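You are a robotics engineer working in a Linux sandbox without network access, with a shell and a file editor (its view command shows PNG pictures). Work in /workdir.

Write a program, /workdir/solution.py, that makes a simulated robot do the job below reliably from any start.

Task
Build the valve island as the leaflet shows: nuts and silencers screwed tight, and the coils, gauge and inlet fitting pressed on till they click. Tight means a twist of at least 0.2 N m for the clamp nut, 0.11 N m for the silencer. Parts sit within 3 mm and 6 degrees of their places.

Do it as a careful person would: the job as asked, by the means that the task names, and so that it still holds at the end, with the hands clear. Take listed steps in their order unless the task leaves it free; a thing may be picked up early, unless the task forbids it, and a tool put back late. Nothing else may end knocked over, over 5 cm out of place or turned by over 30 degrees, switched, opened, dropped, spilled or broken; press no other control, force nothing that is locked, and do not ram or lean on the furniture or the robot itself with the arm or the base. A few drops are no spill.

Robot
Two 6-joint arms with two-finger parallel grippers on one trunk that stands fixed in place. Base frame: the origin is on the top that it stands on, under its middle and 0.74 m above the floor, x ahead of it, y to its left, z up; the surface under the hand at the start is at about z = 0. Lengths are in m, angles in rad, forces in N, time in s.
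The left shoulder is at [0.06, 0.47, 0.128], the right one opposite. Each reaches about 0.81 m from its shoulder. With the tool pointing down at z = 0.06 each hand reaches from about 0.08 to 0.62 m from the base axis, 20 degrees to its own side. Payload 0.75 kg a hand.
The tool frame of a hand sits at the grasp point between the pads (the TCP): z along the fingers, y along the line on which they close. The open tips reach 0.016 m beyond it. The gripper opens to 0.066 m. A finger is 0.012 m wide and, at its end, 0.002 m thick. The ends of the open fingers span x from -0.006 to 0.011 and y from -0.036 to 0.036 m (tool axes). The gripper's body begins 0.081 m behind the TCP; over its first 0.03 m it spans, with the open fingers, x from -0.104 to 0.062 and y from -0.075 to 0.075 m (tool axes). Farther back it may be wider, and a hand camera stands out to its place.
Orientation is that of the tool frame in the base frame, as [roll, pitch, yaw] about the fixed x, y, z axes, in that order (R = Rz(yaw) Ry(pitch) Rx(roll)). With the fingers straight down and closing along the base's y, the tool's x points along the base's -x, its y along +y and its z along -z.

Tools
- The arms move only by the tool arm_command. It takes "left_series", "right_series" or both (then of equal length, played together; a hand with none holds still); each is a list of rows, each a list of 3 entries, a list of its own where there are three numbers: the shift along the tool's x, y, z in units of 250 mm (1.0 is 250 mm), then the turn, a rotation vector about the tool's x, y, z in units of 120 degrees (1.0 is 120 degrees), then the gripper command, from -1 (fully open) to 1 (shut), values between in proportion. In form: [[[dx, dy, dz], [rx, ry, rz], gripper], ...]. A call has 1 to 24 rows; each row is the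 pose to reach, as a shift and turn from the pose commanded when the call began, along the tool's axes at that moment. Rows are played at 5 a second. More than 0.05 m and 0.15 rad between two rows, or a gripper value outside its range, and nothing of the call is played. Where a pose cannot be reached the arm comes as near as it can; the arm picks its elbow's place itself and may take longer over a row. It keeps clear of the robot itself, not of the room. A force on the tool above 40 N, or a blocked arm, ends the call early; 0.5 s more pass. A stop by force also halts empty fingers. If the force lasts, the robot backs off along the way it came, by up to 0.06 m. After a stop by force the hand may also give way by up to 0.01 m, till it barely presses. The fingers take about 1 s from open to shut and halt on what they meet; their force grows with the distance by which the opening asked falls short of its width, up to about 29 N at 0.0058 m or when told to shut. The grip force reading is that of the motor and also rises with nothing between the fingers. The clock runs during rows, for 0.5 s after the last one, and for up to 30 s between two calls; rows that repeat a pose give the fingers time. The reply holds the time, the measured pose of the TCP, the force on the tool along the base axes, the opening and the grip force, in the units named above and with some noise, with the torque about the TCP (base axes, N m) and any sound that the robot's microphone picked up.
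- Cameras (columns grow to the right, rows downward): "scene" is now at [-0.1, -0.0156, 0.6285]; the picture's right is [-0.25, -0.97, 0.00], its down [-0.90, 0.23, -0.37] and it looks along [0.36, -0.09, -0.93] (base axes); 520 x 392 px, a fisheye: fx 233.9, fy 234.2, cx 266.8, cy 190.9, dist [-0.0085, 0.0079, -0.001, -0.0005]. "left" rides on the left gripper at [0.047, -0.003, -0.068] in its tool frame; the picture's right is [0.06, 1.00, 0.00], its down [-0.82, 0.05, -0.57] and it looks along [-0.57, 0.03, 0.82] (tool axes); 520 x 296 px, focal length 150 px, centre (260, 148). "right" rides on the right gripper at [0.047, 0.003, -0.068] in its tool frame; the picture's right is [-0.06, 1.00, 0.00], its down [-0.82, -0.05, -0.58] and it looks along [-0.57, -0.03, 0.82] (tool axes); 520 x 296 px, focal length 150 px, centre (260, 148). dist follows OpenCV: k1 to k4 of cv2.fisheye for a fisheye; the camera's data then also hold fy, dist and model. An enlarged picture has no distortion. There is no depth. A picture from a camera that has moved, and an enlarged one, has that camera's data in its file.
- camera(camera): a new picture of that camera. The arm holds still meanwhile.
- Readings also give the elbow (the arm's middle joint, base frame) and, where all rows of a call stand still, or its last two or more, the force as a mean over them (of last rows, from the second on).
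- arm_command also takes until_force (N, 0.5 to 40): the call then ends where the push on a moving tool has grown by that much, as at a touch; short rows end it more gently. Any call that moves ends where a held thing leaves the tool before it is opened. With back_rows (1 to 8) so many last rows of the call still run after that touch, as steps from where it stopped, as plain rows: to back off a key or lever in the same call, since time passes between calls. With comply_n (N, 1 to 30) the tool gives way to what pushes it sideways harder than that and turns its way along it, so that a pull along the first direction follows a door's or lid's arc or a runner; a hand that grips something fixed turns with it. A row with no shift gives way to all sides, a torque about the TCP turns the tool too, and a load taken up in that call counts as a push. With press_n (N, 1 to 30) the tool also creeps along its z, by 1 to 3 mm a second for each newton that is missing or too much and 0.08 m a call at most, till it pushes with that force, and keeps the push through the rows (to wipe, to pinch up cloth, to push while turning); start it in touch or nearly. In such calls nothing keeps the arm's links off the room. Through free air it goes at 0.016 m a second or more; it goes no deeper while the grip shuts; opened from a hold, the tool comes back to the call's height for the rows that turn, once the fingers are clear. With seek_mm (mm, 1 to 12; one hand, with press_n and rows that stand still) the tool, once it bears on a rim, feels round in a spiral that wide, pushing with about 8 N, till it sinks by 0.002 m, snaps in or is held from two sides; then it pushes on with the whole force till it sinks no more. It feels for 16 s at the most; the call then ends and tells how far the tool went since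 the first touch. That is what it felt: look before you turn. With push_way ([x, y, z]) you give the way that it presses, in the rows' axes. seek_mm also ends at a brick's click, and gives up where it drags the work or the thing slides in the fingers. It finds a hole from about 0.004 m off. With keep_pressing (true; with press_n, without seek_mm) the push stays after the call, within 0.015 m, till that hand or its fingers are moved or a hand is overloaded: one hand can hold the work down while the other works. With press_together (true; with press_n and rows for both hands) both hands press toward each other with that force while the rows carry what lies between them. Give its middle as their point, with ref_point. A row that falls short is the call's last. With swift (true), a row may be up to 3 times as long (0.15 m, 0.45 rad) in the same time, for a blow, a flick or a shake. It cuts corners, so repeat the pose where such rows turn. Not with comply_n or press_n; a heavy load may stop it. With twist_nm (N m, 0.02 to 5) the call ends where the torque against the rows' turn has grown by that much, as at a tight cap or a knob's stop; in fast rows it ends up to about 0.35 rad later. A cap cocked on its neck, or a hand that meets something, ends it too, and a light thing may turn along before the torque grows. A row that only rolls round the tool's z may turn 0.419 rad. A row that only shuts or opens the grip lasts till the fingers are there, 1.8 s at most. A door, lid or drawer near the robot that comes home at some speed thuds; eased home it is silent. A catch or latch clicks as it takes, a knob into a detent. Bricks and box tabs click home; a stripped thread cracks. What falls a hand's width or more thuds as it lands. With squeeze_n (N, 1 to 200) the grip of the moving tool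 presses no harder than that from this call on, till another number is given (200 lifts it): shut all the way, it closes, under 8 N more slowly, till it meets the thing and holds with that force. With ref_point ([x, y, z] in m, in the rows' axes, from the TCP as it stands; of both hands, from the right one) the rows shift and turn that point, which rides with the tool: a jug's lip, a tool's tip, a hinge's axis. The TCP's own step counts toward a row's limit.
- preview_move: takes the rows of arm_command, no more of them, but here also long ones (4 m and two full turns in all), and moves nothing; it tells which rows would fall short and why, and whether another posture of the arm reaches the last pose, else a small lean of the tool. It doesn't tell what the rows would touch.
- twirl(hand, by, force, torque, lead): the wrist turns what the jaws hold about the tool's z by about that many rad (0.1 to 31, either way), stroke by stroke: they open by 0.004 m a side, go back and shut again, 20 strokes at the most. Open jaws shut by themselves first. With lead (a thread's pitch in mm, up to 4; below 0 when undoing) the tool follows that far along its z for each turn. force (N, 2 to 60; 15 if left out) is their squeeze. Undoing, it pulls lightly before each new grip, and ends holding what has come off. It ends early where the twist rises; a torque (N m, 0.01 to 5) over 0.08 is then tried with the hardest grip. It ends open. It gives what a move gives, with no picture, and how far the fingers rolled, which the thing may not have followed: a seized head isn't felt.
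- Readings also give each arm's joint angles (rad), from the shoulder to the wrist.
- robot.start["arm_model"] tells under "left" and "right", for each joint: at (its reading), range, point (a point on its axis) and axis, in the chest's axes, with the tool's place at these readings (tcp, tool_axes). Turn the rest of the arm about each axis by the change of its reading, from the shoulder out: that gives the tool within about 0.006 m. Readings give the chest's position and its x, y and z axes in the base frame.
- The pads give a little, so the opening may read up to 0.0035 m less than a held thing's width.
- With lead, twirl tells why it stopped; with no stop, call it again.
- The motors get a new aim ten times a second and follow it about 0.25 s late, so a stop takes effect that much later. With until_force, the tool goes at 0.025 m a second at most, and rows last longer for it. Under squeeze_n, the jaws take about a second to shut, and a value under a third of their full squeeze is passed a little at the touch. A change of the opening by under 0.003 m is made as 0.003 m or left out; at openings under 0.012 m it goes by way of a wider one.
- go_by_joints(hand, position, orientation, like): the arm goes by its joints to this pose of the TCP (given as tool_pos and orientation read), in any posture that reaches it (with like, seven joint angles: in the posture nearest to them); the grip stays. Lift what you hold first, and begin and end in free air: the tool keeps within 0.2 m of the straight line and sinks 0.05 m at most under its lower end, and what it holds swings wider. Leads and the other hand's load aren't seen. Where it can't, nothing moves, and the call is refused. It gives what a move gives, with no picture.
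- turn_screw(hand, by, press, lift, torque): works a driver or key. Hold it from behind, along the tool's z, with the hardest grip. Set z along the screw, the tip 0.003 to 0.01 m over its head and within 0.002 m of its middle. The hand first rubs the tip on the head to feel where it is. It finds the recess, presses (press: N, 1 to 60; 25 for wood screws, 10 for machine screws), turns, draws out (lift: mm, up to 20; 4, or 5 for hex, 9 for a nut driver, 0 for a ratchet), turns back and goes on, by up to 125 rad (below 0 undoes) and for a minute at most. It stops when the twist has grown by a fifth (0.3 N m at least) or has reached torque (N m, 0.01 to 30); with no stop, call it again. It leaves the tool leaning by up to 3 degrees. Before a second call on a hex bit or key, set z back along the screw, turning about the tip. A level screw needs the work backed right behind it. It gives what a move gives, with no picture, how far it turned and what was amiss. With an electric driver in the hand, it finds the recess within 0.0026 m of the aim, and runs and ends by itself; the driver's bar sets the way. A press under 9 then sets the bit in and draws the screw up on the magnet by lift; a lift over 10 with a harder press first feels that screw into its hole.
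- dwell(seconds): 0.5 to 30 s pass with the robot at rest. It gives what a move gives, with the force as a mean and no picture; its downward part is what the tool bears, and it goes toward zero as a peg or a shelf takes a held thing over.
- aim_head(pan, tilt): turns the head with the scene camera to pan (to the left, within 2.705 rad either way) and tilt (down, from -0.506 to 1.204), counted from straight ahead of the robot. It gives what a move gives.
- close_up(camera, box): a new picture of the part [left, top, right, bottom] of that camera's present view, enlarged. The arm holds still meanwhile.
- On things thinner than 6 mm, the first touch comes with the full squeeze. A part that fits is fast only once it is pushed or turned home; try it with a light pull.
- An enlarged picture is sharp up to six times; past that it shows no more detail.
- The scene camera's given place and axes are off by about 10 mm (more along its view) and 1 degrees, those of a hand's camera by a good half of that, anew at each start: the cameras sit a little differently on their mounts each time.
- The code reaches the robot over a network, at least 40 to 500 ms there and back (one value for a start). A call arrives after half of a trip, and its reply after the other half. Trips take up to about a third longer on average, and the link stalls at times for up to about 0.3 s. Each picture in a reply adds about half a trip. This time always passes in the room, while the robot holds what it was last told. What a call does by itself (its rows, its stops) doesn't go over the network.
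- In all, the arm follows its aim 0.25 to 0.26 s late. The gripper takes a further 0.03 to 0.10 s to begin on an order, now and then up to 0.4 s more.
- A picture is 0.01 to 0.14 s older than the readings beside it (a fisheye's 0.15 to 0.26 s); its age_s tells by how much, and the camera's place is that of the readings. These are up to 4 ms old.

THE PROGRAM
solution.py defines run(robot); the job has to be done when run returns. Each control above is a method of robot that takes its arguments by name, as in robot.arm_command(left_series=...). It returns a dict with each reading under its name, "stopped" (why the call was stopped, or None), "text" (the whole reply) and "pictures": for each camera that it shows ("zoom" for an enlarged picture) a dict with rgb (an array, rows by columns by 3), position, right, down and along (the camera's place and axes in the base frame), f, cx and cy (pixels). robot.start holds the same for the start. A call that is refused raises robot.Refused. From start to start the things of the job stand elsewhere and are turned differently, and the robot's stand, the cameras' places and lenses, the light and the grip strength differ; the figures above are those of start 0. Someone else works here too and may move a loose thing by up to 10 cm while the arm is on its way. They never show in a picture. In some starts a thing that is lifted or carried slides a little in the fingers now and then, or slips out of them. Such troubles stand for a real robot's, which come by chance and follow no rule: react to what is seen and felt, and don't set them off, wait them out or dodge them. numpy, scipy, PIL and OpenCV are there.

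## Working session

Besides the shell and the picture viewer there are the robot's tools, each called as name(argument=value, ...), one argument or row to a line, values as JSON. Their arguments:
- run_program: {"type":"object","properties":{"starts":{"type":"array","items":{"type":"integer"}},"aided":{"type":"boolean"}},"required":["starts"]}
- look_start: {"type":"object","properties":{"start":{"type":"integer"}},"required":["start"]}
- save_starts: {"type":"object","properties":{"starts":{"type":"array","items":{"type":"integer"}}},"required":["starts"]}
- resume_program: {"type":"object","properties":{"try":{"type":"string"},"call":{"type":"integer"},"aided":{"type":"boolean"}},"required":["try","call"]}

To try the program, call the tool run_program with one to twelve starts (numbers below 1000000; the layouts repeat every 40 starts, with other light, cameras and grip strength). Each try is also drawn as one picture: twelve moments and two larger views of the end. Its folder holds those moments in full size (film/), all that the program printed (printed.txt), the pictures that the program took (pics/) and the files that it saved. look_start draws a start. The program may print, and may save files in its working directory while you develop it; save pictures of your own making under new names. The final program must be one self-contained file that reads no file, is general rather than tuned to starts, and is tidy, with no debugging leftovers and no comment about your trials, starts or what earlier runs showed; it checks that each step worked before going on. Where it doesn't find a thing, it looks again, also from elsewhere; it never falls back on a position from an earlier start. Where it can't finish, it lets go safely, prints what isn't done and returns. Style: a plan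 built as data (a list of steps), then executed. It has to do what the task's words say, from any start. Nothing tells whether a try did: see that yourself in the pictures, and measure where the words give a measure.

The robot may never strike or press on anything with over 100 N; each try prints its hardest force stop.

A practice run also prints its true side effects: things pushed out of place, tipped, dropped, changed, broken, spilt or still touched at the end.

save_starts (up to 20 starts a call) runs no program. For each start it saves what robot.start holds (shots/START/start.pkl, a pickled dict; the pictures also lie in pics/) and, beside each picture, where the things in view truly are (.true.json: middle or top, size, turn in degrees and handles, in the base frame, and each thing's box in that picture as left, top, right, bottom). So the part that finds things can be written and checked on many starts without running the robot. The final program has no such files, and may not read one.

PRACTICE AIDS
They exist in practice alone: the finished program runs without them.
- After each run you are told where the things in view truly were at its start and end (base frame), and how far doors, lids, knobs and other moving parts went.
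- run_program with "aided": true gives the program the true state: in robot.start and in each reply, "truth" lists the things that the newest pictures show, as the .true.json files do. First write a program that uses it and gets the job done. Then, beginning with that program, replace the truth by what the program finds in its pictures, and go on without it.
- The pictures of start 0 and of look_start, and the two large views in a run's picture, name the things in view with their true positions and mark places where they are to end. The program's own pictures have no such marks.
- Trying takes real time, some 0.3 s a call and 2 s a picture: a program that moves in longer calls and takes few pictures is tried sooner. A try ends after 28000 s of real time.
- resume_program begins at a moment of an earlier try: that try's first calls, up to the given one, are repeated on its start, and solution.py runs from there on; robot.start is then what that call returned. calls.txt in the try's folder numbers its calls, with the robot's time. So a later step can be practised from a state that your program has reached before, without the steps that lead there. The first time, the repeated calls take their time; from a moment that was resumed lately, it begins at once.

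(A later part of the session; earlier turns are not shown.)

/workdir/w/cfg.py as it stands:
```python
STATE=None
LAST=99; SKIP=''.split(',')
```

```bash
cd /workdir && ls && cat build.sh b.sh && wc -l src/* && ls runs | tail -5
```

```text
__pycache__
b.sh
build.sh
pics
runs
shots
solution.py
src
start0
w
#!/bin/bash
# build.sh final | dev [extra files]
cd /workdir
if [ "$1" = final ]; then cat src/[1-8]*.py src/90*.py | grep -v '#dev$' > solution.py; else shift; cat src/[1-9]*.py "$@" > solution.py; fi
python3 -m py_compile solution.py && wc -l solution.py
#!/bin/bash
# b.sh [RUN CALL [LAST [SKIP]]]
cd /workdir; if [ -n "$1" -a "$1" != - ]; then d=$(ls -d runs/$1* | head -1); echo "STATE='/workdir/$d/st/$2.pkl'"; else echo "STATE=None"; fi > w/cfg.py
echo "LAST=${3:-99}; SKIP='$4'.split(',')" >> w/cfg.py; ./build.sh dev w/cfg.py w/res.py; date
   130 src/10_geometry.py
   243 src/20_shapes.py
   221 src/30_parts.py
   384 src/40_vision.py
   277 src/50_bench.py
   332 src/60_arm.py
   363 src/70_planning.py
   318 src/80_observer.py
   595 src/85_worker.py
    15 src/90_run.py
    52 src/95_dev.py
  2930 total
040_start96
040_start97
040_start98
040_start99
999
```

```bash
cd /workdir && python3 w/nut.py 040 2>&1 | head -40; cat w/nut.py
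```

```text
start100 0: 32.3+ 9 0.24/0.17 | 1: 32.0+ 8 0.24/0.19 | 12: 39.2+11 0.33/0.26 | 13:  3.1+24 0.34/0.32
start101 0: 31.6+ 9 0.24/0.18 | 1: 31.8+ 5 0.25/0.03 | 12: 39.2+ 6 0.34/0.16 | 13:  3.5+21 0.33/0.29
start102 0: 31.9+ 9 0.25/0.22 | 1: 31.9+ 6 0.25/0.12 | 12: 39.9+ 7 0.34/0.21 | 13:  3.6+16 0.33/0.27
start103 0: 32.0+ 8 0.24/0.18 | 1: 32.9+ 4 0.25/0.00 | 12: 39.5+ 9 0.35/0.26 | 13:  4.2+ 4 0.37/0.00
_start92 0: 32.2+18 0.24/0.14 | 1: 32.1+14 0.24/0.22 | 12: 39.8+ 6 0.37/0.17 | 13:  7.6+10 0.33/0.24
_start93 0: 31.9+12 0.25/0.19 | 1: 32.1+ 4 0.25/0.00 | 12: 39.3+ 7 0.34/0.15 | 13:  3.4+ 4 0.34/0.00
_start94 0: 32.2+10 0.24/0.17 | 1: 31.9+ 8 0.24/0.19 | 12: 39.7+10 0.35/0.28 | 13:  3.5+14 0.33/0.31
_start95 0: 31.9+ 7 0.26/0.13 | 1: 32.5+10 0.24/0.18 | 12: 43.2+ 6 0.34/0.20 | 13:  4.0+ 4 0.47/0.00
_start96 0: 31.8+14 0.24/0.19 | 1: 31.9+ 5 0.26/0.03 | 12: 39.9+18 0.33/0.30 | 13:  3.4+13 0.34/0.29
_start97 0: 31.8+14 0.27/0.20 | 1: 31.9+ 7 0.26/0.19 | 12: 44.2+11 0.35/0.32 | 13:  3.6+14 0.33/0.30
_start98 0: 31.9+11 0.26/0.22 | 1: 31.8+ 9 0.24/0.18 | 12: 40.0+18 0.35/0.29 | 13:  3.9+25 0.34/0.31
_start99 0: 32.9+25 0.25/0.14 | 1: 31.9+ 8 0.25/0.19 | 12: 39.9+ 6 0.33/0.14 | 13:  3.7+ 7 0.34/0.17
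import glob,re,sys,numpy as np
for run in sys.argv[1:]:
  for d in sorted(glob.glob(f'/workdir/runs/{run}*')):
    out=[];step=None;T=[];turned=0
    for l in list(open(d+'/log.txt'))+['STEP 99 ']:
        m=re.search(r'STEP (\d+) ',l)
        if m:
            if step in (0,1,12,13): out.append(f"{step}: {turned:4.1f}+{len(T):2d} {np.mean(T[-3:]) if T else 0:.2f}/{np.mean(T[-7:-4]) if len(T)>4 else 0:.2f}")
            step=int(m[1]);T=[]
        m=re.search(r'turned ([\d.]+)',l)
        if m: turned=float(m[1]); T=[]
        m=re.search(r'tighten .* tq (-?[\d.]+)',l)
        if m: T.append(-float(m[1]))
    print(d[-8:],' | '.join(out))
```

```bash
cd /workdir && cat src/85_worker.py
```

```text
# ---------------------------------------------------------------- handling parts

MOST_TRIES = 14
PITCH = 1.0 * MM
PRESSES = (18, 25, 32, 39, 46)  # N; the joints' friction takes a good part of it
SWAYS = np.array([1.2, 1.8, 2.6, 3.5]) * MM
STROKE_END = 2.7        # the last joint turns this far to either side when screwing


def carry_on(actions):
    """Does each action, whatever becomes of the ones before."""
    for action in actions:
        try:
            action()
        except TROUBLES as trouble:
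            print(trouble)
            DEV.say("carry_on", trouble if isinstance(trouble, Setback) else "CRASH " + traceback.format_exc())  #dev


class Worker(Observer):
    """Carries out the steps of the plan."""

    def __init__(self, robot):
        super().__init__(robot)
        self.hold = self.current = self.view = None
        self.attempt, self.banned = None, []    # the (arm, tool pose) that is being tried, and those that have failed
        self.last_seen, self.lost = np.array([0.3, 0, 0]), False
        self.misses = 0     # tries in a row at taking up a part

    def install(self, step):
        """Brings a part to its seat, by way of new holds where needed; tells whether it is installed."""
        self.banned, self.current = [], self.bench.take_back(step) if step.again else None
        self.link.clicked = False
        for _ in range(MOST_TRIES):
            self.attempt = None
            try:
                if self.hold is None:
                    self.fetch(step)
                if self.deliver(step):
                    return True
            except TROUBLES as trouble:
                print(f"{step.part}: {trouble}")
                DEV.say("SETBACK", trouble if isinstance(trouble, Setback) else "CRASH " + traceback.format_exc())  #dev
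                self.recover(step)
        return False

    def recover(self, step):
        """Lets go of a part that is fast or has slipped and looks where it is, and lifts the hands off."""
        hold, actions = self.hold, []
        if self.attempt is not None and (hold is None or hold.kept):
            self.banned.append(self.attempt)
        if hold is not None and (hold.part.fast or not hold.kept):
            actions = [self.release, functools.partial(self.review, hold.arm, hold.part, step)]
        carry_on(actions + [functools.partial(self.lift_off, arm) for arm in self.arms])

    def lift_off(self, arm):
        if self.hold is None and arm.opening < 0.005:
            arm.set_grip(0.02)
        if arm.tool[2, 3] < TRAVEL_HEIGHT and self.hold is not None and self.hold.arm is arm:
            self.draw_off(arm.over(arm.tool, 0.04))
        elif arm.tool[2, 3] < TRAVEL_HEIGHT:
            arm.line(arm.over(arm.tool, 0.04), 0.3, free=False)

    def review(self, arm, part, step):
        """Looks at a part that has left the hand at its seat; one that has left it elsewhere counts as lost."""
        arm.set_grip(FULL_OPENING)
        away = norm(part.middle - apply(self.bench.manifold @ step.T, part.kind.centre))
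        if away > step.slide * MM + 0.035 or self.sight_loose(arm, part, step) is None:
            raise self.lose(part)

    def lose(self, part):
        self.bench.loose.remove(part)
        self.last_seen, self.lost, self.attempt, self.misses = part.middle, True, None, 0
        return Setback(f"the {part.kind.name} is not where it was")

    def stand_down(self):
        """Puts a part that is still in a hand back where it was taken up, and moves the hands clear."""
        def put_back():
            if not self.hold.part.fast:
                self.travel(self.hold.arm, self.goal_for(shift(z=0.03) @ self.former_spot().T), self.hold.load)
                self.put_down(self.former_spot())

        carry_on([put_back, self.release] * (self.hold is not None) + [functools.partial(self.park, arm) for arm in self.arms])

    # -- picking up

    def fetch(self, step):
        if self.lost or not any(part.kind is step.kind for part in self.bench.loose):
            self.lost = False
            self.search(step.kind, self.last_seen)
        rightward = self.bench.manifold[:3, 0]
        parts = sorted((p for p in self.bench.loose if p.kind is step.kind), key=lambda p: (p is not self.current, p.middle @ rightward))
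        parts = [part for part in parts if part.fast] or parts
        if not parts:
            raise Setback(f"no {step.part} is to be found")
        for part in parts:
            try:
                hop = plan_hop(self.arms, self.bench, part, step, self.banned)
            except Setback:
                continue
            self.current, self.last_seen, self.misses = part, part.middle, self.misses + 1
            if self.misses <= 3 or not self.drag(part, step):
                return self.pick(part, *self.approach(part, step, hop))
            break
        else:
            if not any(self.drag(part, step) for part in parts):
                for part in parts:
                    self.doubt(part)
        raise Setback(f"no hand could take the {step.part} where it lay")

    def doubt(self, part):
        """Forgets a part unless a close look finds it again."""
        self.bench.loose.remove(part)
        self.inspect(part.middle * (1, 1, 0))
        if not any(p.kind is part.kind and norm(p.middle - part.middle) < 0.03 for p in self.bench.loose):
            self.bench.refuted.append((part.kind, part.middle))

    def drag(self, part, step):
        """Drags a part into the open; tells whether there was a way to try that."""
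        on_bench = not part.fast and part.kind.lowest(part.T) < 0.025
        choice = plan_drag(self.arms, self.bench, part, self.banned) if on_bench else None
        if choice is None:
            return False
        (arm, T, opening, way), middle, self.misses = choice, part.middle, 0
        self.attempt, self.current, arm.grip = (arm, T), part, FULL_OPENING
        self.travel(arm, arm.over(T, LOOK_HEIGHT))
        seen = self.sight_loose(arm, part, step)
        if seen is None:
            raise self.lose(part)
        goal = shift(*(apply(seen, part.kind.centre) - middle)) @ T
        if norm(part.middle - middle) > 0.01:
            self.attempt = None
        elif arm.may_descend(shift(*(3 * MM * arm.outward(goal)[0])) @ goal, LOOK_HEIGHT, opening):
            if opening > DRAG_OPENING:
                opening = Surroundings(self.bench, part).widest(shift(*(part.middle - middle)) @ T, opening, (5, 3, 0))
            arm.set_grip(opening)
            arm.line(arm.over(goal, 0.022), 0.3, hold=1)
            arm.settle(arm.over(goal, 0.022), FINGERTIPS, across=MM, along=3 * MM, yaw=3 * DEG, tries=2)
            arm.line(goal, 0.15, hold=1, free=False)
            start = arm.tool
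            if (self.pull if opening > DRAG_OPENING else self.wipe)(arm, way):
                part.T, self.attempt = shift(*(arm.tool - start)[:2, 3]) @ part.T, None
            DEV.say("dragged", (arm.tool - start)[:3, 3] / MM, arm.force, arm.opening / MM, self.attempt is None)  #dev
            arm.line(arm.over(arm.tool, 0.04), 0.3, free=False)
        return True

    @staticmethod
    def pull(arm, way):
        """Shuts the fingers, moves them along the bench and opens them; tells whether they held something."""
        arm.set_grip(0.0)
        arm.line(shift(*(way + EZ * 2 * MM)) @ arm.tool, 0.15, hold=1, free=False)
        held = arm.opening > 4 * MM
        arm.set_grip(arm.opening + 0.012)
        return held

    @staticmethod
    def wipe(arm, way):
        """Presses the fingertips on what is under them and moves them along the bench; tells whether they stayed on it."""
        height, aims = arm.tool[2, 3], [shift(*(way * share)) @ arm.aim for share in np.linspace(-0.5, 1.15, 24).clip(0)]
        arm.play(aims, press_n=8, push_way=arm.downward)
        return arm.tool[2, 3] > height - 0.009

    def approach(self, part, step, hop):
        """Brings a hand over the part and looks; returns the plan and the tool pose for the grasp."""
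        for look in range(4):
            arm, T = self.attempt = hop.arm, part.T @ hop.grasp
            arm.grip = FULL_OPENING
            self.travel(arm, arm.over(T, LOOK_HEIGHT))
            seen = self.sight_loose(arm, part, step)
            if seen is None:
                raise self.lose(part)
            hop = plan_hop(self.arms, self.bench, part, step, self.banned, hop)
            distance, angle = gap(arm.over(seen @ hop.grasp, LOOK_HEIGHT), arm.tool)
            if hop.arm is arm and distance < 0.03 and angle < 25 * DEG:
                self.attempt = arm, part.T @ hop.grasp
                return hop, seen @ hop.grasp
            self.banned += [self.attempt] * (look > 0)
        raise Setback(f"no steady view of the {part.kind.name}")

    def pick(self, part, hop, T):
        arm, name = hop.arm, part.kind.name
        arm.grip = Surroundings(self.bench, part).widest(part.T @ hop.grasp, hop.width, (9, 7, 5, 4, 3))
        high, low = arm.over(T, 0.045), arm.over(T, 0.022)
        arm.run(arm.straight(arm.tool, high) + arm.straight(high, low)[1:], 0.4, hold=1)
        arm.settle(low, across=0.8 * MM, along=3 * MM, yaw=1.5 * DEG, tries=1)
        arm.line(T, 0.2, hold=1)
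        DEV.say("at grasp", DEV.mmdeg(inv(T) @ arm.tool), arm.force)  #dev
        if not -1.5 * MM < (arm.tool - T)[2, 3] < 1.2 * MM and arm.force[2] < 12:
            arm.line(T, 0.1, hold=1)
            DEV.say("at grasp", DEV.mmdeg(inv(T) @ arm.tool), arm.force)  #dev
        if (arm.tool - T)[2, 3] > 4.5 * MM:
            raise Setback(f"the fingers did not get down beside the {name}")
        held = inv(arm.tool) @ T @ inv(hop.grasp)
        arm.set_grip(0.0)
        DEV.say("gripped", arm.opening / MM, hop.width / MM, self.link.readings[arm.side + "_gripper_force"])  #dev
        if not -4.5 * MM < arm.opening - hop.width < 3.5 * MM:
            arm.set_grip(max(arm.opening, hop.width) + 0.008)
            raise Setback(f"the fingers did not close on the {name}")
        held[1, 3] = inv(hop.grasp)[1, 3]
        self.bench.loose.remove(part)
        self.hold = Hold(arm, part, held, hop.width, hop.spot, arm.tool)
        self.attempt, self.misses = None, 0

    # -- bringing

    def deliver(self, step):
        """Takes the held part to its seat or to a place for a new hold; tells whether it is installed."""
        hold, spot = self.hold, self.hold.spot
        if spot is not None and spot.final and (hold.part.fast or self.stands_in(spot, step) and self.may_turn(spot, step)):
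            seat = self.turn_in_place(spot, step)
        else:
            spot = self.carry(step)
            seat = self.insert(spot, step) if spot.slide else self.put_down(spot)
        if spot.final:
            getattr(self, step.finish)(spot, step, seat)
            self.confirm(hold.arm, hold.part, step)
        else:
            self.release()
            hold.part.T = hold.part.T if spot.slide else spot.T
        return spot.final

    def goal_for(self, T):
        """The tool pose that gives the held part this pose."""
        return T @ inv(self.hold.T)

    def check_hold(self):
        if not self.hold.kept:
            raise Setback(f"the {self.hold.part.kind.name} has slipped out of the fingers")

    def carry(self, step):
        """Brings the held part over its spot; where it has shifted in the fingers, over one that suits the new hold."""
        hold, arm = self.hold, self.hold.arm
        for _ in range(3):
            spot, before, hold.spot = hold.spot or self.next_spot(step), hold.T, None
            self.attempt = arm, self.goal_for(spot.T)
            self.travel(arm, self.goal_for(shift(z=spot.slide + 0.02) @ spot.T), hold.load)
            self.check_hold()
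            self.view = self.look_at_load(spot)
            distance, angle = gap(self.goal_for(spot.T), spot.T @ inv(before))
            slant = np.arccos(np.clip(-hold.T[2, 2], -1, 1))
            if distance < 6 * MM and angle < 8 * DEG and slant < MOST_SLANT[step.finish if spot.final else None]:
                break
        return spot

    def next_spot(self, step):
        """Where to take the held part; back to where it came from if nothing can be done with this hold."""
        hold = self.hold
        try:
            return plan_hop(self.arms, self.bench, hold.part, step, self.banned, hold=hold).spot
        except Setback:
            self.banned.append((hold.arm, hold.origin))
            return self.former_spot()

    def former_spot(self):
        hold, kind = self.hold, self.hold.part.kind
        T = hold.origin @ hold.T
        return Spot(shift(z=max(kind.lowest(hold.part.T) - kind.lowest(T), 0)) @ T)

    def look_at_load(self, spot):
        hold = self.hold
        view = hold.arm.look(np.vstack([apply(hold.pose, hold.part.kind.corners), ball(spot.T[:3, 3] + EZ * spot.slide, 0.045)]))
        self.sight_held(hold.arm, view, hold, borne=self.height_over(spot.T) < spot.slide + 3 * MM)
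        return view

    def seat_in(self, view, spot, step):
        """The spot as this picture has it; a part whose turn does not matter keeps the turn that it has."""
        hold = self.hold
        manifold = self.sight_island(hold.arm, view, spot.T[:3, 3], moved_solids(hold.part.kind.shape.solid, hold.pose))
        seat = manifold @ inv(self.bench.manifold) @ spot.T
        if step.finish == "screw" or not spot.final:
            seat[:3, :3] = swing(hold.pose[:3, 2], seat[:3, 2]) @ hold.pose[:3, :3]
        DEV.say("off", DEV.mmdeg(inv(seat) @ hold.pose))  #dev
        return seat

    def hover(self, seat, height):
        hold, T = self.hold, self.goal_for(shift(z=height) @ seat)
        if abs((hold.arm.tool - T)[2, 3]) > 3 * MM:
            hold.arm.line(T, 0.15, hold=4)
        n = DEV.n  #dev
        yaw = min(0.6 * MM / hold.part.kind.radius, 1.5 * DEG)
        hold.arm.settle(T, hold.T[:3, 3], across=0.65 * MM, along=3 * MM, yaw=yaw, tries=4)
        DEV.say("settled", DEV.n - n, DEV.mmdeg(inv(seat) @ hold.pose))  #dev
        self.check_hold()

    def lower(self, seat, height, stride=2.5 * MM):
        """Lowers the held part by steps toward a height over its seat, until it is borne; returns its height."""
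        hold, arm = self.hold, self.hold.arm
        start, way = shift(*(seat - hold.pose)[:2, 3]) @ arm.tool, max(self.height_over(seat) - height, 0)
        for depth in np.linspace(0, way, int(np.ceil(way / stride)) + 1)[1:]:
            stopped = arm.line(shift(z=-depth) @ start, 0.08, hold=1, free=False)["stopped"]
            lag = (arm.tool - start)[2, 3] + depth
            DEV.say("lowered", lag / MM, DEV.mmdeg(inv(seat) @ hold.pose), arm.force)  #dev
            self.check_hold()
            if stopped or lag > 3.5 * MM or lag > 1.5 * MM and arm.force[2] > 5:
                break
        return self.height_over(seat)

    def height_over(self, seat):
        return (self.hold.pose - seat)[2, 3]

    def ends_over(self, seat):
        holes = np.array(self.hold.part.kind.eyelets)
        return (apply(self.hold.pose, holes) - apply(seat, holes))[:, 2]
< truncated lines 306-328 >
... # the way in which the camera judges worst
                found = self.sway_on(spot, shift(*lengthwise) @ seat, spot.slide, SWAYS)
            else:
                found = self.feel_in(spot, step, seat, gently=step.kind.slim and attempt < 2)
            if found is not None:
                return found
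            self.draw_off(self.goal_for(shift(z=spot.slide + 0.018) @ seat))
            before, view = hold.T, self.look_at_load(spot)
            if before[:3, 2] @ hold.T[:3, 2] < np.cos(12 * DEG):
                break
        raise Setback(f"the {step.part} does not go in")

    def draw_off(self, T):
        """Lifts the held part off its spot; one that jams on the way is left there."""
        hold = self.hold
        hold.arm.line(T, 0.15, hold=2, free=False)
        self.check_hold()
        if (T - hold.arm.tool)[2, 3] > 6 * MM and hold.arm.force[2] < -10:
            hold.arm.line(shift(z=-6 * MM) @ hold.arm.tool, 0.15, hold=1, free=False)
            self.release()
            raise Setback(f"the {hold.part.kind.name} has jammed")

    def feel_in(self, spot, step, seat, gently):
        """Lowers the part and, if it is borne too early, feels round for the way in; returns its seat if it is in."""
        hold, arm = self.hold, self.hold.arm
        if self.enters(spot, step, seat, 1.1 * MM):
            return seat
        if gently:
            self.spiral(spot, seat)
        else:
            arm.play([arm.aim] * 2, press_n=8, seek_mm=4, push_way=arm.downward)
        arm.play([shift(z=-depth * MM) @ arm.aim for depth in range(1, 13)], until_force=1)
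        felt = shift(*(hold.pose - seat)[:2, 3]) @ seat
        DEV.say("FELT", DEV.mmdeg(inv(seat) @ hold.pose))  #dev
        return felt if gap(felt, seat)[0] < 4.5 * MM and self.enters(spot, step, felt, 1.8 * MM) else None

    def spiral(self, spot, seat):
        """Leads the part round its port in widening circles, with a light push, until it sinks."""
        arm, turns = self.hold.arm, np.arange(21) * 0.9
        arm.resume()
        middle = shift(*(seat - self.hold.pose)[:2, 3]) @ arm.read
        for radii, force in (((0.3, 1.2), 2), ((1.2, 2.0), 2), ((2.0, 2.8), 2), ((1.8, 0.4), 4)):
            middle[2, 3], radii = arm.read[2, 3], np.linspace(*radii, len(turns)) * MM
            aims = [shift(r * np.cos(turn), r * np.sin(turn)) @ middle for r, turn in zip(radii, turns)]
            arm.play(aims + [middle] * 3, press_n=force, push_way=arm.downward)
            DEV.say("spiral", DEV.mmdeg(inv(seat) @ self.hold.pose), arm.force)  #dev
            if self.height_over(seat) < spot.slide - 2.2 * MM:
                break

    def sway_on(self, spot, seat, level, sways):
        """Brings a long part on both its studs a little way below a level; returns its seat if it got there.

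        The part tips in the fingers where one end is borne, so each end that is still high sways until it drops.
        """
        hold, kind, below = self.hold, self.hold.part.kind, level - 6.5 * MM
        for sway in sways:
            high, goals = self.ends_over(seat) > level - 3 * MM, []
            top = np.clip(self.ends_over(seat) + 1.5 * MM * high, below, level + 2.5 * MM)
            for k, share in enumerate(np.r_[np.linspace(0, 0.55, 16), 0.7, 0.85, 1]):
                swayed = sway * (share < 1) * np.array([np.sin(k * 2.4) * high.all(), np.cos(k * 2.4), 0])
                ends = apply(seat, kind.eyelets + np.outer(high, swayed)) + np.outer(top + (below - top) * share, EZ)
                R = swing(seat[:3, 0], unit(ends[1] - ends[0])) @ seat[:3, :3]
                goals.append(self.goal_for(pose(R, ends.mean(0) - R @ kind.centre)))
            hold.arm.run(list(hold.arm.solve(np.array(goals))), 0.1, hold=1, free=False)
            self.lower(seat, below)
            DEV.say("swayed", level / MM, high, DEV.mmdeg(inv(seat) @ hold.pose), hold.arm.force)  #dev
            self.look_at_load(spot)
            DEV.say("ends", (self.ends_over(seat) - level) / MM, DEV.mmdeg(inv(seat) @ hold.pose), DEV.true("bar", seat[:3, 3]))  #dev
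            if self.ends_over(seat).max() < level - 3 * MM:
                return seat
        return None

    def enters(self, spot, step, seat, slack):
        """Lowers the part and tells whether it goes in: by its depth or, where a thread stops it early, by a look."""
        if self.lower(seat, spot.slide - 8 * MM) < spot.slide - 4.5 * MM and not (step.thread and step.in_port):
            return True
        return step.thread > 0 and norm(self.seen_offset(spot, step, seat)[:2]) < slack

    def seen_offset(self, spot, step, seat):
        """How far from its seat a new picture shows the held part."""
        view = self.look_at_load(spot)
        with contextlib.suppress(Setback):
            seat = self.seat_in(view, spot, step)
        return (self.hold.pose - seat)[:3, 3]

    def stands_in(self, spot, step):
        """Whether the held part was taken up from its own port, stud or pins."""
        offset = inv(spot.T) @ self.hold.part.T
        round_part = step.kind.turns > 4
        return (norm(offset[:2, 3]) < 3.5 * MM and offset[2, 2] > np.cos(8 * DEG)
                and offset[2, 3] < spot.slide + (3 if round_part else -4) * MM and (round_part or offset[0, 0] > np.cos(10 * DEG)))

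    def may_turn(self, spot, step):
        """Whether the hand has room to give its turn to a part that is in its place."""
        hold, around = self.hold, Surroundings(self.bench)
        start, end = hold.arm.joints, hold.arm.solve(self.goal_for(spot.T))
        poses = [shift(z=spot.slide / 2) @ hold.arm.tool_at(q) for q in np.linspace(start, end, 12)]
        return step.finish != "press" or all(min(around.finger_room(T, hold.width), around.palm_room(T)) > MM for T in poses)

    def turn_in_place(self, spot, step):
        """Gives its turn to a part that is in its place already; returns its seat."""
        hold = self.hold
        hold.spot, seat = None, hold.arm.drift @ spot.T
        seat[:2, 3] = hold.pose[:2, 3]
        if step.finish == "press":
            self.look_at_load(spot)
            self.square_up(seat)
        return seat

    def square_up(self, seat, most=2 * np.pi):
        """Turns the held part, where it stands, to agree with its seat."""
        arm = self.hold.arm
        q = arm.solve(self.goal_for(pose(seat[:3, :3], self.hold.pose[:3, 3])))
        if np.abs(q - arm.joints).max() < most:
            arm.run([q], 0.7, hold=1, free=False)

    # -- making fast

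    def bed(self, spot, step, seat):
        """Lowers the held part until it is borne; returns how high over its seat a look then shows it."""
        self.lower(seat, 3 * MM, 6 * MM)
        self.lower(seat, -6 * MM)
        offset = self.seen_offset(spot, step, seat)
        if step.kind.eyelets:       # once it is on both studs it stays there: it would jam if it were lifted
            if self.ends_over(seat).max() < spot.slide - 2 * MM or self.sway_on(spot, seat, spot.slide, SWAYS) is not None:
                return self.height_over(seat)
        elif norm(offset[:2]) < 3.5 * MM and offset[2] < spot.slide - 2 * MM:
            return offset[2]
        raise Setback(f"the {step.part} does not go down to its seat")

    def lay(self, spot, step, seat):
        """Lets go of the part at its seat; one that sticks on the way is first swayed or pressed down."""
        hold, height = self.hold, self.bed(spot, step, seat)
        for force in (16, 24):
            if height > 3.5 * MM and step.kind.eyelets:
                felt = shift(*(hold.pose - seat)[:2, 3]) @ seat
                self.sway_on(spot, felt, height, SWAYS[:2])
                height = self.lower(felt, -3 * MM)
            elif height > 3 * MM and not step.kind.eyelets:
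                self.push(hold.arm, [force])
                height = self.seen_offset(spot, step, seat)[2]
        self.release()

    def press(self, spot, step, seat):
        """Presses the part home in the grip and, unless it has clicked and stays so, with the fingertips on its top."""
        hold, arm, link = self.hold, self.hold.arm, self.link
        if hold.part.fast and not link.clicked:     # it was pressed before, and nothing was heard
            link.clicked = self.is_fast()
        self.bed(spot, step, seat)
        seat = step.kind.nearest(seat, hold.pose)
        if step.kind.turns > 4 and abs(rotvec(inv(seat) @ hold.pose)[2]) > 2 * DEG:
            self.square_up(seat, most=0.7)
        hold.part.fast = True
        top = np.r_[seat[:2, 3], apply(hold.pose, 2 * step.kind.centre)[2]]
        if not step.kind.slim:
            self.push(arm, PRESSES[:-1])
        self.release()
        if not link.clicked:
            T = shift(*(top - apply(arm.tool, FINGERTIPS))) @ arm.tool
            arm.set_grip(hold.width / 2)
            arm.line(shift(z=6 * MM) @ T, 0.3, hold=2)
            arm.settle(shift(z=6 * MM) @ T, FINGERTIPS, across=0.8 * MM, along=2.5 * MM, yaw=1, tries=2)
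            arm.line(shift(z=-2 * MM) @ T, 0.08, hold=2, free=False)
            DEV.say("touch", DEV.mmdeg(inv(T) @ arm.tool), arm.force)  #dev
            self.push(arm, PRESSES)
            arm.line(shift(z=0.04) @ arm.tool, 0.3, free=False)
        if not link.clicked:
            raise Setback(f"the {step.part} did not click")

    def is_fast(self):
        """Tries the held part with a light pull."""
        arm = self.hold.arm
        aim, height = arm.aim, arm.tool[2, 3]
        arm.line(shift(z=0.0065) @ arm.tool, 0.2, hold=1, free=False)
        fast = arm.tool[2, 3] - height < 3 * MM and arm.force[2] < -8 and self.hold.kept
        DEV.say("pulled", (arm.tool[2, 3] - height) / MM, arm.force)  #dev
        arm.play([aim] * 2)
        return fast

    def roll(self, by, sink=0.0, rest=0, **options):
        """Turns the hand about the axis of the held part while it sinks by so much."""
        arm, axis = self.hold.arm, shift(*self.hold.T[:2, 3])
        count = int(abs(by) * np.clip(norm(axis[:3, 3]) / (0.9 * MM), 1 / 0.4, 1 / 0.14)) + 1     # only a pure roll may be fast
        aims = [arm.aim @ axis @ spin(by * k / count) @ shift(z=sink * k / count) @ inv(axis) for k in range(1, count + 1)]
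        return arm.play(aims + aims[-1:] * rest, **options)

    def screw(self, spot, step, seat):
        """Turns the part stroke by stroke, with the hand following the thread down, until it is tight."""
        hold, arm, part = self.hold, self.hold.arm, self.hold.part
        axis, margin = apply(hold.pose, EZ * inv(hold.T)[2, 3]), 0.13
        lowest = seat[2, 3] + spot.slide * step.in_port + FINGERTIPS[2] + 6 * MM
        if axis[2] < lowest - 2 * MM:       # the part has slid up between the fingers
            axis[2] = lowest
            self.regrip(axis, firmly=False)
        for _ in range(20):
            start = arm.joints[5]
            by = min(STROKE_END - start, 2 * np.pi * step.turns - part.turned)
            stopped = self.roll(by, PITCH * by / (2 * np.pi), twist_nm=step.torque)["stopped"]
            part.turned += arm.joints[5] - start
            axis[2] = max(axis[2] - PITCH * (arm.joints[5] - start) / (2 * np.pi), lowest)
            self.log("turned", part.turned, seat)  #dev
            self.check_hold()
            if not part.fast and (by > 1.5 or stopped):
                if not self.is_fast():
                    raise Setback(f"the thread of the {step.part} has not caught")
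                part.fast = True
            if part.turned > 2 * np.pi * (step.turns - 0.1) or stopped and self.tighten(step.torque + margin, seat):
                return self.release()
            margin = max(margin - 0.015 * bool(stopped), 0.07)
            self.regrip(axis, firmly=bool(stopped))
            self.log("back", part.turned, seat)  #dev
        raise Setback(f"the {step.part} does not get tight")

    def regrip(self, axis, firmly):
        """Opens, turns back and takes hold at a point of the part's axis; for a firm twist, with the middle of the pads."""
        hold, arm = self.hold, self.hold.arm
        arm.set_grip(hold.width + 0.012)
        hold.T[:2, 3] = 0
        if axis[2] - arm.tool[2, 3] > 1.5 * MM:
            arm.line(pose(arm.tool[:3, :3], axis), 0.2, hold=1)
        else:
            arm.play([shift(*(0.7 * (axis - arm.tool[:3, 3]))) @ arm.aim])
        self.roll((-1.5 if firmly else -STROKE_END) - arm.joints[5])
        if firmly:
            hold.T[0, 3] = PAD_MIDDLE
            arm.settle(shift(*(axis - apply(arm.tool, EX * PAD_MIDDLE))) @ arm.tool, across=0.8 * MM, along=1.5 * MM, yaw=1, tries=2)
        arm.set_grip(0.0)
        self.check_hold()

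    def log(self, tag, turned, seat):  #dev
        arm = self.hold.arm; r = self.link.readings  #dev
        DEV.say(tag, turned, (arm.tool - seat)[:3, 3] / MM, "j6", arm.joints[5], "lag", (arm.joints_of(arm.aim) - arm.joints)[5] * 1e3, "tq", float(np.dot(r[arm.side + "_wrist_torque"], arm.read[:3, 2])), r[arm.side + "_ft_force"], arm.opening / MM)  #dev

    def tighten(self, torque, seat):
        """Turns on in small steps; tells whether the twist reaches a torque before the stroke ends or the fingers slide."""
        hold, arm, twists = self.hold, self.hold.arm, [0.0] * 3
        start = hold.pose
        while len(twists) < 33 and arm.joints[5] < 2.95 and norm((hold.pose - start)[:2, 3]) < 2.5 * MM:
            self.roll(0.035, rest=1)
            twists.append(arm.twist)
            self.log("tighten", 0, seat)  #dev
            if np.mean(twists[-3:]) > torque:
                return True
            if len(twists) > 8 and max(twists[-6:]) < 0.1:
                break
        return False

    def release(self):
        """Lets go and lifts the hand off."""
        hold, arm = self.hold, self.hold.arm
        hold.part.T, self.hold = hold.pose, None
        opening = Surroundings(self.bench).widest(arm.tool, hold.width, (6, 4, 3, 2))
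        self.bench.loose.append(hold.part)
        arm.set_grip(opening)
        arm.line(shift(z=0.055) @ arm.tool, 0.3, free=False)

    def confirm(self, arm, part, step):
        """Looks whether the part sits at its place, and books it as installed if so."""
        kind, seat = part.kind, self.bench.manifold @ step.T
        self.review(arm, part, step)
        offset = inv(seat) @ kind.nearest(part.T, seat)
        DEV.say("RESULT", step.part, DEV.mmdeg(shift(*-kind.centre) @ offset @ shift(*kind.centre)), DEV.true(part.kind.name, part.middle))  #dev
        error = apply(offset, kind.centre) - kind.centre - EZ * max(step.thread * MM - step.turns * PITCH, 0)
        angle = np.arccos(min(offset[2, 2], 1)) if step.thread else norm(rotvec(offset))
        if norm(error[:2]) > (3 if step.finish == "lay" else 6) * MM or abs(error[2]) > 3.2 * MM or angle > 5 * DEG:
            raise Setback(f"the {step.part} does not sit at its place")
        self.bench.loose.remove(part)
        self.bench.installed.append(Part(kind, step.T))
```

```bash
cd /workdir && awk '/STEP 13 /,/STEP 14 /' runs/040_start93/log.txt | cut -c1-200 | tail -30; echo; awk '/STEP 13 /,/STEP 14 /' runs/040_start95/log.txt | cut -c1-200 | tail -24
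```

```text
[756 1274s] STEP 13 clamp nut
[756 1274s] hop clamp nut left cost 0.26 legs 1 slant 0.0 checked 2 [293.73  38.17  80.04  -0.    -0.   -90.71] -> [293.73  38.17  80.04   0.     0.    29.29]
[760 1285s] island 1 0.78 1059.01 [-0.5   0.24 -0.52] [-0.08 -0.42  0.01]
[760 1285s] seated clamp nut 0.95 [ -0.1    0.19   2.35  -0.09  -0.21 -13.12] [0.95 0.95 0.95 0.95 0.95 0.95 0.94 0.94 0.94 0.51 0.51 0.51]
[760 1285s] hop clamp nut left cost 0.29 legs 1 slant 0.0 checked 2 [ 293.92   38.27   82.39   -0.24   -0.1  -103.83] -> [293.73  38.17  80.04   0.     0.    29.29]
[763 1291s] at grasp [-0.32  0.68 -0.64 -0.13  0.02 -0.08] [0.  0.9 2.5]
[764 1292s] gripped 23.6 25.1 32.6
[765 1294s] turned 2.22 [ 0.18 -0.3  22.75] j6 2.67 lag 25.29 tq -0.21 [-0.4, -0.9, 7.7] 23.6
[769 1301s] back 2.22 [ 0.08 -1.2  24.6 ] j6 -2.7 lag 2.64 tq -0.09 [2.8, -6.4, 0.3] 24.3
[770 1303s]    > arm_command {'twist_nm': 0.2} stopped in row 4 (left hand): the torque grew by the amount asked
[770 1303s] turned 3.36 [-1.43 -1.4  24.61] j6 -1.56 lag 0.0 tq 0.02 [0.6, 0.0, 0.4] 23.6
[771 1304s] tighten 0 [-1.43 -1.5  24.61] j6 -1.56 lag 34.12 tq -0.21 [-1.7, 2.3, -0.4] 23.6
[772 1305s] tighten 0 [-1.42 -1.4  24.62] j6 -1.54 lag 43.48 tq -0.29 [-1.4, 1.9, -0.1] 23.6
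[773 1306s] tighten 0 [-1.52 -1.4  24.62] j6 -1.5 lag 43.41 tq -0.36 [-3.3, 1.6, -0.3] 23.6
[774 1307s] tighten 0 [-1.52 -1.3  24.62] j6 -1.47 lag 43.03 tq -0.36 [-1.5, 0.4, -0.2] 23.6
[778 1311s] island 1 0.82 1497.64 [-0.92 -0.06  0.29] [-0.15 -0.37  0.14]
[778 1311s] seated clamp nut 0.91 [ 0.29 -0.06  1.02  0.1   0.6  82.98] [0.91 0.89 0.91 0.91 0.9  0.91 0.9  0.9  0.91 0.53 0.47 0.52]
[778 1311s] RESULT clamp nut [ 0.35 -0.02  1.02 -0.32  0.46 -7.02] TRUE [286  42  88] y-37 t0
[778 1311s] saved real 1556 cpu 93
[778 1311s] STEP 14 coil

[1086 1388s] STEP 13 clamp nut
[1086 1388s] hop clamp nut right cost 0.27 legs 1 slant 0.0 checked 2 [ 213.77 -147.25   80.13    0.      0.     89.98] -> [ 213.77 -147.25   80.13   -0.     -0.   -150.02]
[1088 1394s] island 1 0.72 1103.42 [-0.71 -1.37 -0.98] [ 0.98 -0.45 -0.07]
[1088 1394s] seated clamp nut 0.87 [ 0.65 -0.16  1.8  -0.13  0.66 -0.93] [0.87 0.78 0.85 0.86 0.85 0.85 0.86 0.85 0.84 0.85 0.86 0.86]
[1088 1394s] hop clamp nut right cost 0.31 legs 1 slant 0.0 checked 2 [ 213.93 -146.6    81.93   -0.62    0.42   89.05] -> [ 213.77 -147.25   80.13   -0.     -0.   -150.02]
[1091 1400s] at grasp [ 0.56  0.11  3.44  0.29  0.68 -0.12] [-1.3  0.4  1.5]
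[1092 1401s] at grasp [ 1.4   0.22  1.73 -0.14  0.3   0.29] [2.6 5.5 0.1]
[1093 1403s] gripped 24.6 25.1 33.0
[1094 1406s] turned 2.4 [ 1.03  0.83 21.69] j6 2.68 lag 19.57 tq -0.18 [0.2, 1.8, 0.5] 23.2
[1098 1412s] back 2.4 [ 0.16 -0.29 21.97] j6 -2.71 lag 5.65 tq -0.03 [2.8, 3.2, 0.7] 23.5
[1099 1415s]    > arm_command {'twist_nm': 0.2} stopped in row 5 (right hand): the torque grew by the amount asked
[1099 1415s] turned 4.02 [ 0.44  1.13 21.99] j6 -1.09 lag 0.0 tq 0.12 [0.8, 2.7, 0.9] 23.2
[1100 1416s] tighten 0 [ 0.34  1.13 21.99] j6 -1.1 lag 39.67 tq -0.05 [0.3, 0.1, -1.1] 23.2
[1101 1417s] tighten 0 [ 0.44  1.13 21.99] j6 -1.09 lag 64.96 tq -0.35 [2.3, 2.9, 0.5] 23.2
[1102 1418s] tighten 0 [ 0.45  1.04 22.01] j6 -1.06 lag 78.18 tq -0.51 [-0.1, -0.5, 0.0] 23.2
[1103 1419s] tighten 0 [ 0.65  0.84 22.  ] j6 -1.04 lag 86.96 tq -0.54 [0.6, -3.2, 2.6] 23.3
[1107 1423s] island 1 0.71 1077.77 [-0.29 -0.51 -1.42] [ 0.3   0.14 -0.07]
[1107 1423s] seated clamp nut 0.92 [-0.08  0.11  1.52  0.48 -0.6  86.23] [0.91 0.83 0.91 0.92 0.87 0.91 0.91 0.87 0.91 0.5  0.49 0.49]
[1107 1423s] RESULT clamp nut [-0.1   0.02  1.52  0.69 -0.07 -3.77] TRUE [ 214 -142   87] y-34 t0
[1107 1423s] saved real 1706 cpu 117
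[1107 1423s] STEP 14 coil
```

```bash
cd /workdir && grep -n -A6 "def twist" src/60_arm.py; for s in 93 95 98; do echo == $s; awk '/STEP 11 /,/STEP 14 /' runs/040_start$s/log.txt | grep -E "turned|STEP|tighten" | sed -E 's/\[[^]]*\] j6/j6/; s/\[-?[0-9.]+, .*//' | awk '{printf "%s | ", $0} END{print ""}' | sed -E 's/\[[0-9]+ [0-9]+s\] //g; s/tighten 0 /T /g; s/j6 [-0-9.]+ //g'; done
```

```text
82:    def twist(self):
83-        """The torque with which the hand turns what it holds clockwise."""
84-        return -float(np.dot(self.link.readings[self.side + "_wrist_torque"], self.read[:3, 2]))
85-
86-    @property
87-    def downward(self):
88-        """Straight down, in the tool's axes."""
== 93
STEP 11 clamp nut | turned 4.56 lag 12.46 tq -0.03  | turned 9.94 lag 11.37 tq -0.04  | turned 15.34 lag 6.1 tq -0.01  | turned 20.72 lag 13.17 tq -0.05  | turned 26.1 lag 8.5 tq -0.0  | turned 31.49 lag 7.81 tq -0.03  | turned 33.29 lag 11.49 tq -0.02  | STEP 12 clamp nut | turned 4.67 lag 1.99 tq -0.03  | turned 10.07 lag 3.31 tq -0.03  | turned 15.45 lag 8.99 tq -0.03  | turned 20.84 lag 10.21 tq -0.06  | turned 26.26 lag 2.69 tq 0.01  | turned 31.66 lag 10.03 tq -0.03  | turned 37.04 lag 8.6 tq -0.02  | turned 39.29 lag 0.0 tq 0.16  | T lag 37.55 tq -0.07  | T lag 38.45 tq -0.17  | T lag 43.03 tq -0.21  | T lag 50.45 tq -0.27  | T lag 55.09 tq -0.3  | T lag 60.36 tq -0.35  | T lag 57.55 tq -0.37  | STEP 13 clamp nut | turned 2.22 lag 25.29 tq -0.21  | turned 3.36 lag 0.0 tq 0.02  | T lag 34.12 tq -0.21  | T lag 43.48 tq -0.29  | T lag 43.41 tq -0.36  | T lag 43.03 tq -0.36  | STEP 14 coil | 
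== 95
STEP 11 clamp nut | turned 4.57 lag 9.72 tq 0.0  | turned 9.97 lag 8.93 tq -0.02  | turned 15.35 lag 7.35 tq -0.01  | turned 20.73 lag 14.12 tq -0.04  | turned 26.13 lag 12.42 tq 0.0  | turned 31.5 lag 11.41 tq -0.0  | turned 33.29 lag 8.67 tq -0.06  | STEP 12 clamp nut | turned 4.38 lag 8.69 tq -0.03  | turned 9.76 lag 13.72 tq -0.01  | turned 15.14 lag 11.85 tq -0.01  | turned 20.53 lag 10.04 tq 0.0  | turned 25.91 lag 9.33 tq 0.0  | turned 31.29 lag 8.09 tq 0.0  | turned 36.69 lag 10.42 tq -0.0  | turned 42.06 lag 19.59 tq -0.16  | turned 43.18 lag 0.0 tq 0.07  | T lag 32.17 tq -0.14  | T lag 37.67 tq -0.25  | T lag 44.64 tq -0.28  | T lag 46.66 tq -0.28  | T lag 50.61 tq -0.36  | T lag 56.31 tq -0.39  | STEP 13 clamp nut | turned 2.4 lag 19.57 tq -0.18  | turned 4.02 lag 0.0 tq 0.12  | T lag 39.67 tq -0.05  | T lag 64.96 tq -0.35  | T lag 78.18 tq -0.51  | T lag 86.96 tq -0.54  | STEP 14 coil | 
== 98
STEP 11 clamp nut | turned 4.43 lag 18.01 tq -0.05  | turned 9.82 lag 13.55 tq -0.02  | turned 15.22 lag 9.47 tq -0.03  | turned 20.61 lag 9.42 tq 0.01  | turned 26.0 lag 13.68 tq -0.05  | turned 31.39 lag 16.21 tq 0.0  | turned 33.29 lag 10.75 tq -0.05  | STEP 12 clamp nut | turned 4.44 lag 11.86 tq -0.05  | turned 9.83 lag 5.92 tq -0.05  | turned 15.23 lag 2.11 tq -0.01  | turned 20.62 lag 7.14 tq -0.03  | turned 26.01 lag 10.63 tq -0.04  | turned 31.39 lag 8.74 tq -0.03  | turned 36.77 lag 7.44 tq -0.01  | turned 39.99 lag 0.0 tq 0.18  | T lag 37.24 tq -0.1  | T lag 44.51 tq -0.18  | T lag 48.24 tq -0.22  | T lag 45.54 tq -0.24  | T lag 45.19 tq -0.25  | T lag 49.67 tq -0.26  | T lag 49.54 tq -0.27  | T lag 50.25 tq -0.24  | T lag 55.21 tq -0.32  | T lag 51.77 tq -0.28  | T lag 53.87 tq -0.25  | T lag 54.52 tq -0.29  | T lag 52.06 tq -0.26  | T lag 58.66 tq -0.32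  | T lag 57.54 tq -0.3  | T lag 62.28 tq -0.36  | T lag 51.59 tq -0.32  | T lag 57.45 tq -0.36  | STEP 13 clamp nut | turned 2.69 lag 26.88 tq -0.16  | turned 3.91 lag 0.0 tq 0.22  | T lag 39.87 tq -0.06  | T lag 52.48 tq -0.18  | T lag 58.26 tq -0.2  | T lag 57.23 tq -0.25  | T lag 57.12 tq -0.25  | T lag 56.13 tq -0.24  | T lag 58.19 tq -0.25  | T lag 54.52 tq -0.23  | T lag 63.52 tq -0.25  | T lag 55.97 tq -0.26  | T lag 59.47 tq -0.29  | T lag 61.78 tq -0.3  | T lag 63.06 tq -0.28  | T lag 56.75 tq -0.3  | T lag 61.13 tq -0.29  | T lag 61.09 tq -0.29  | T lag 65.57 tq -0.3  | T lag 62.35 tq -0.3  | T lag 66.17 tq -0.32  | T lag 68.54 tq -0.32  | T lag 62.83 tq -0.3  | T lag 65.68 tq -0.31  | T lag 62.21 tq -0.3  | T lag 66.38 tq -0.34  | T lag 70.53 tq -0.37  | STEP 14 coil | 
```

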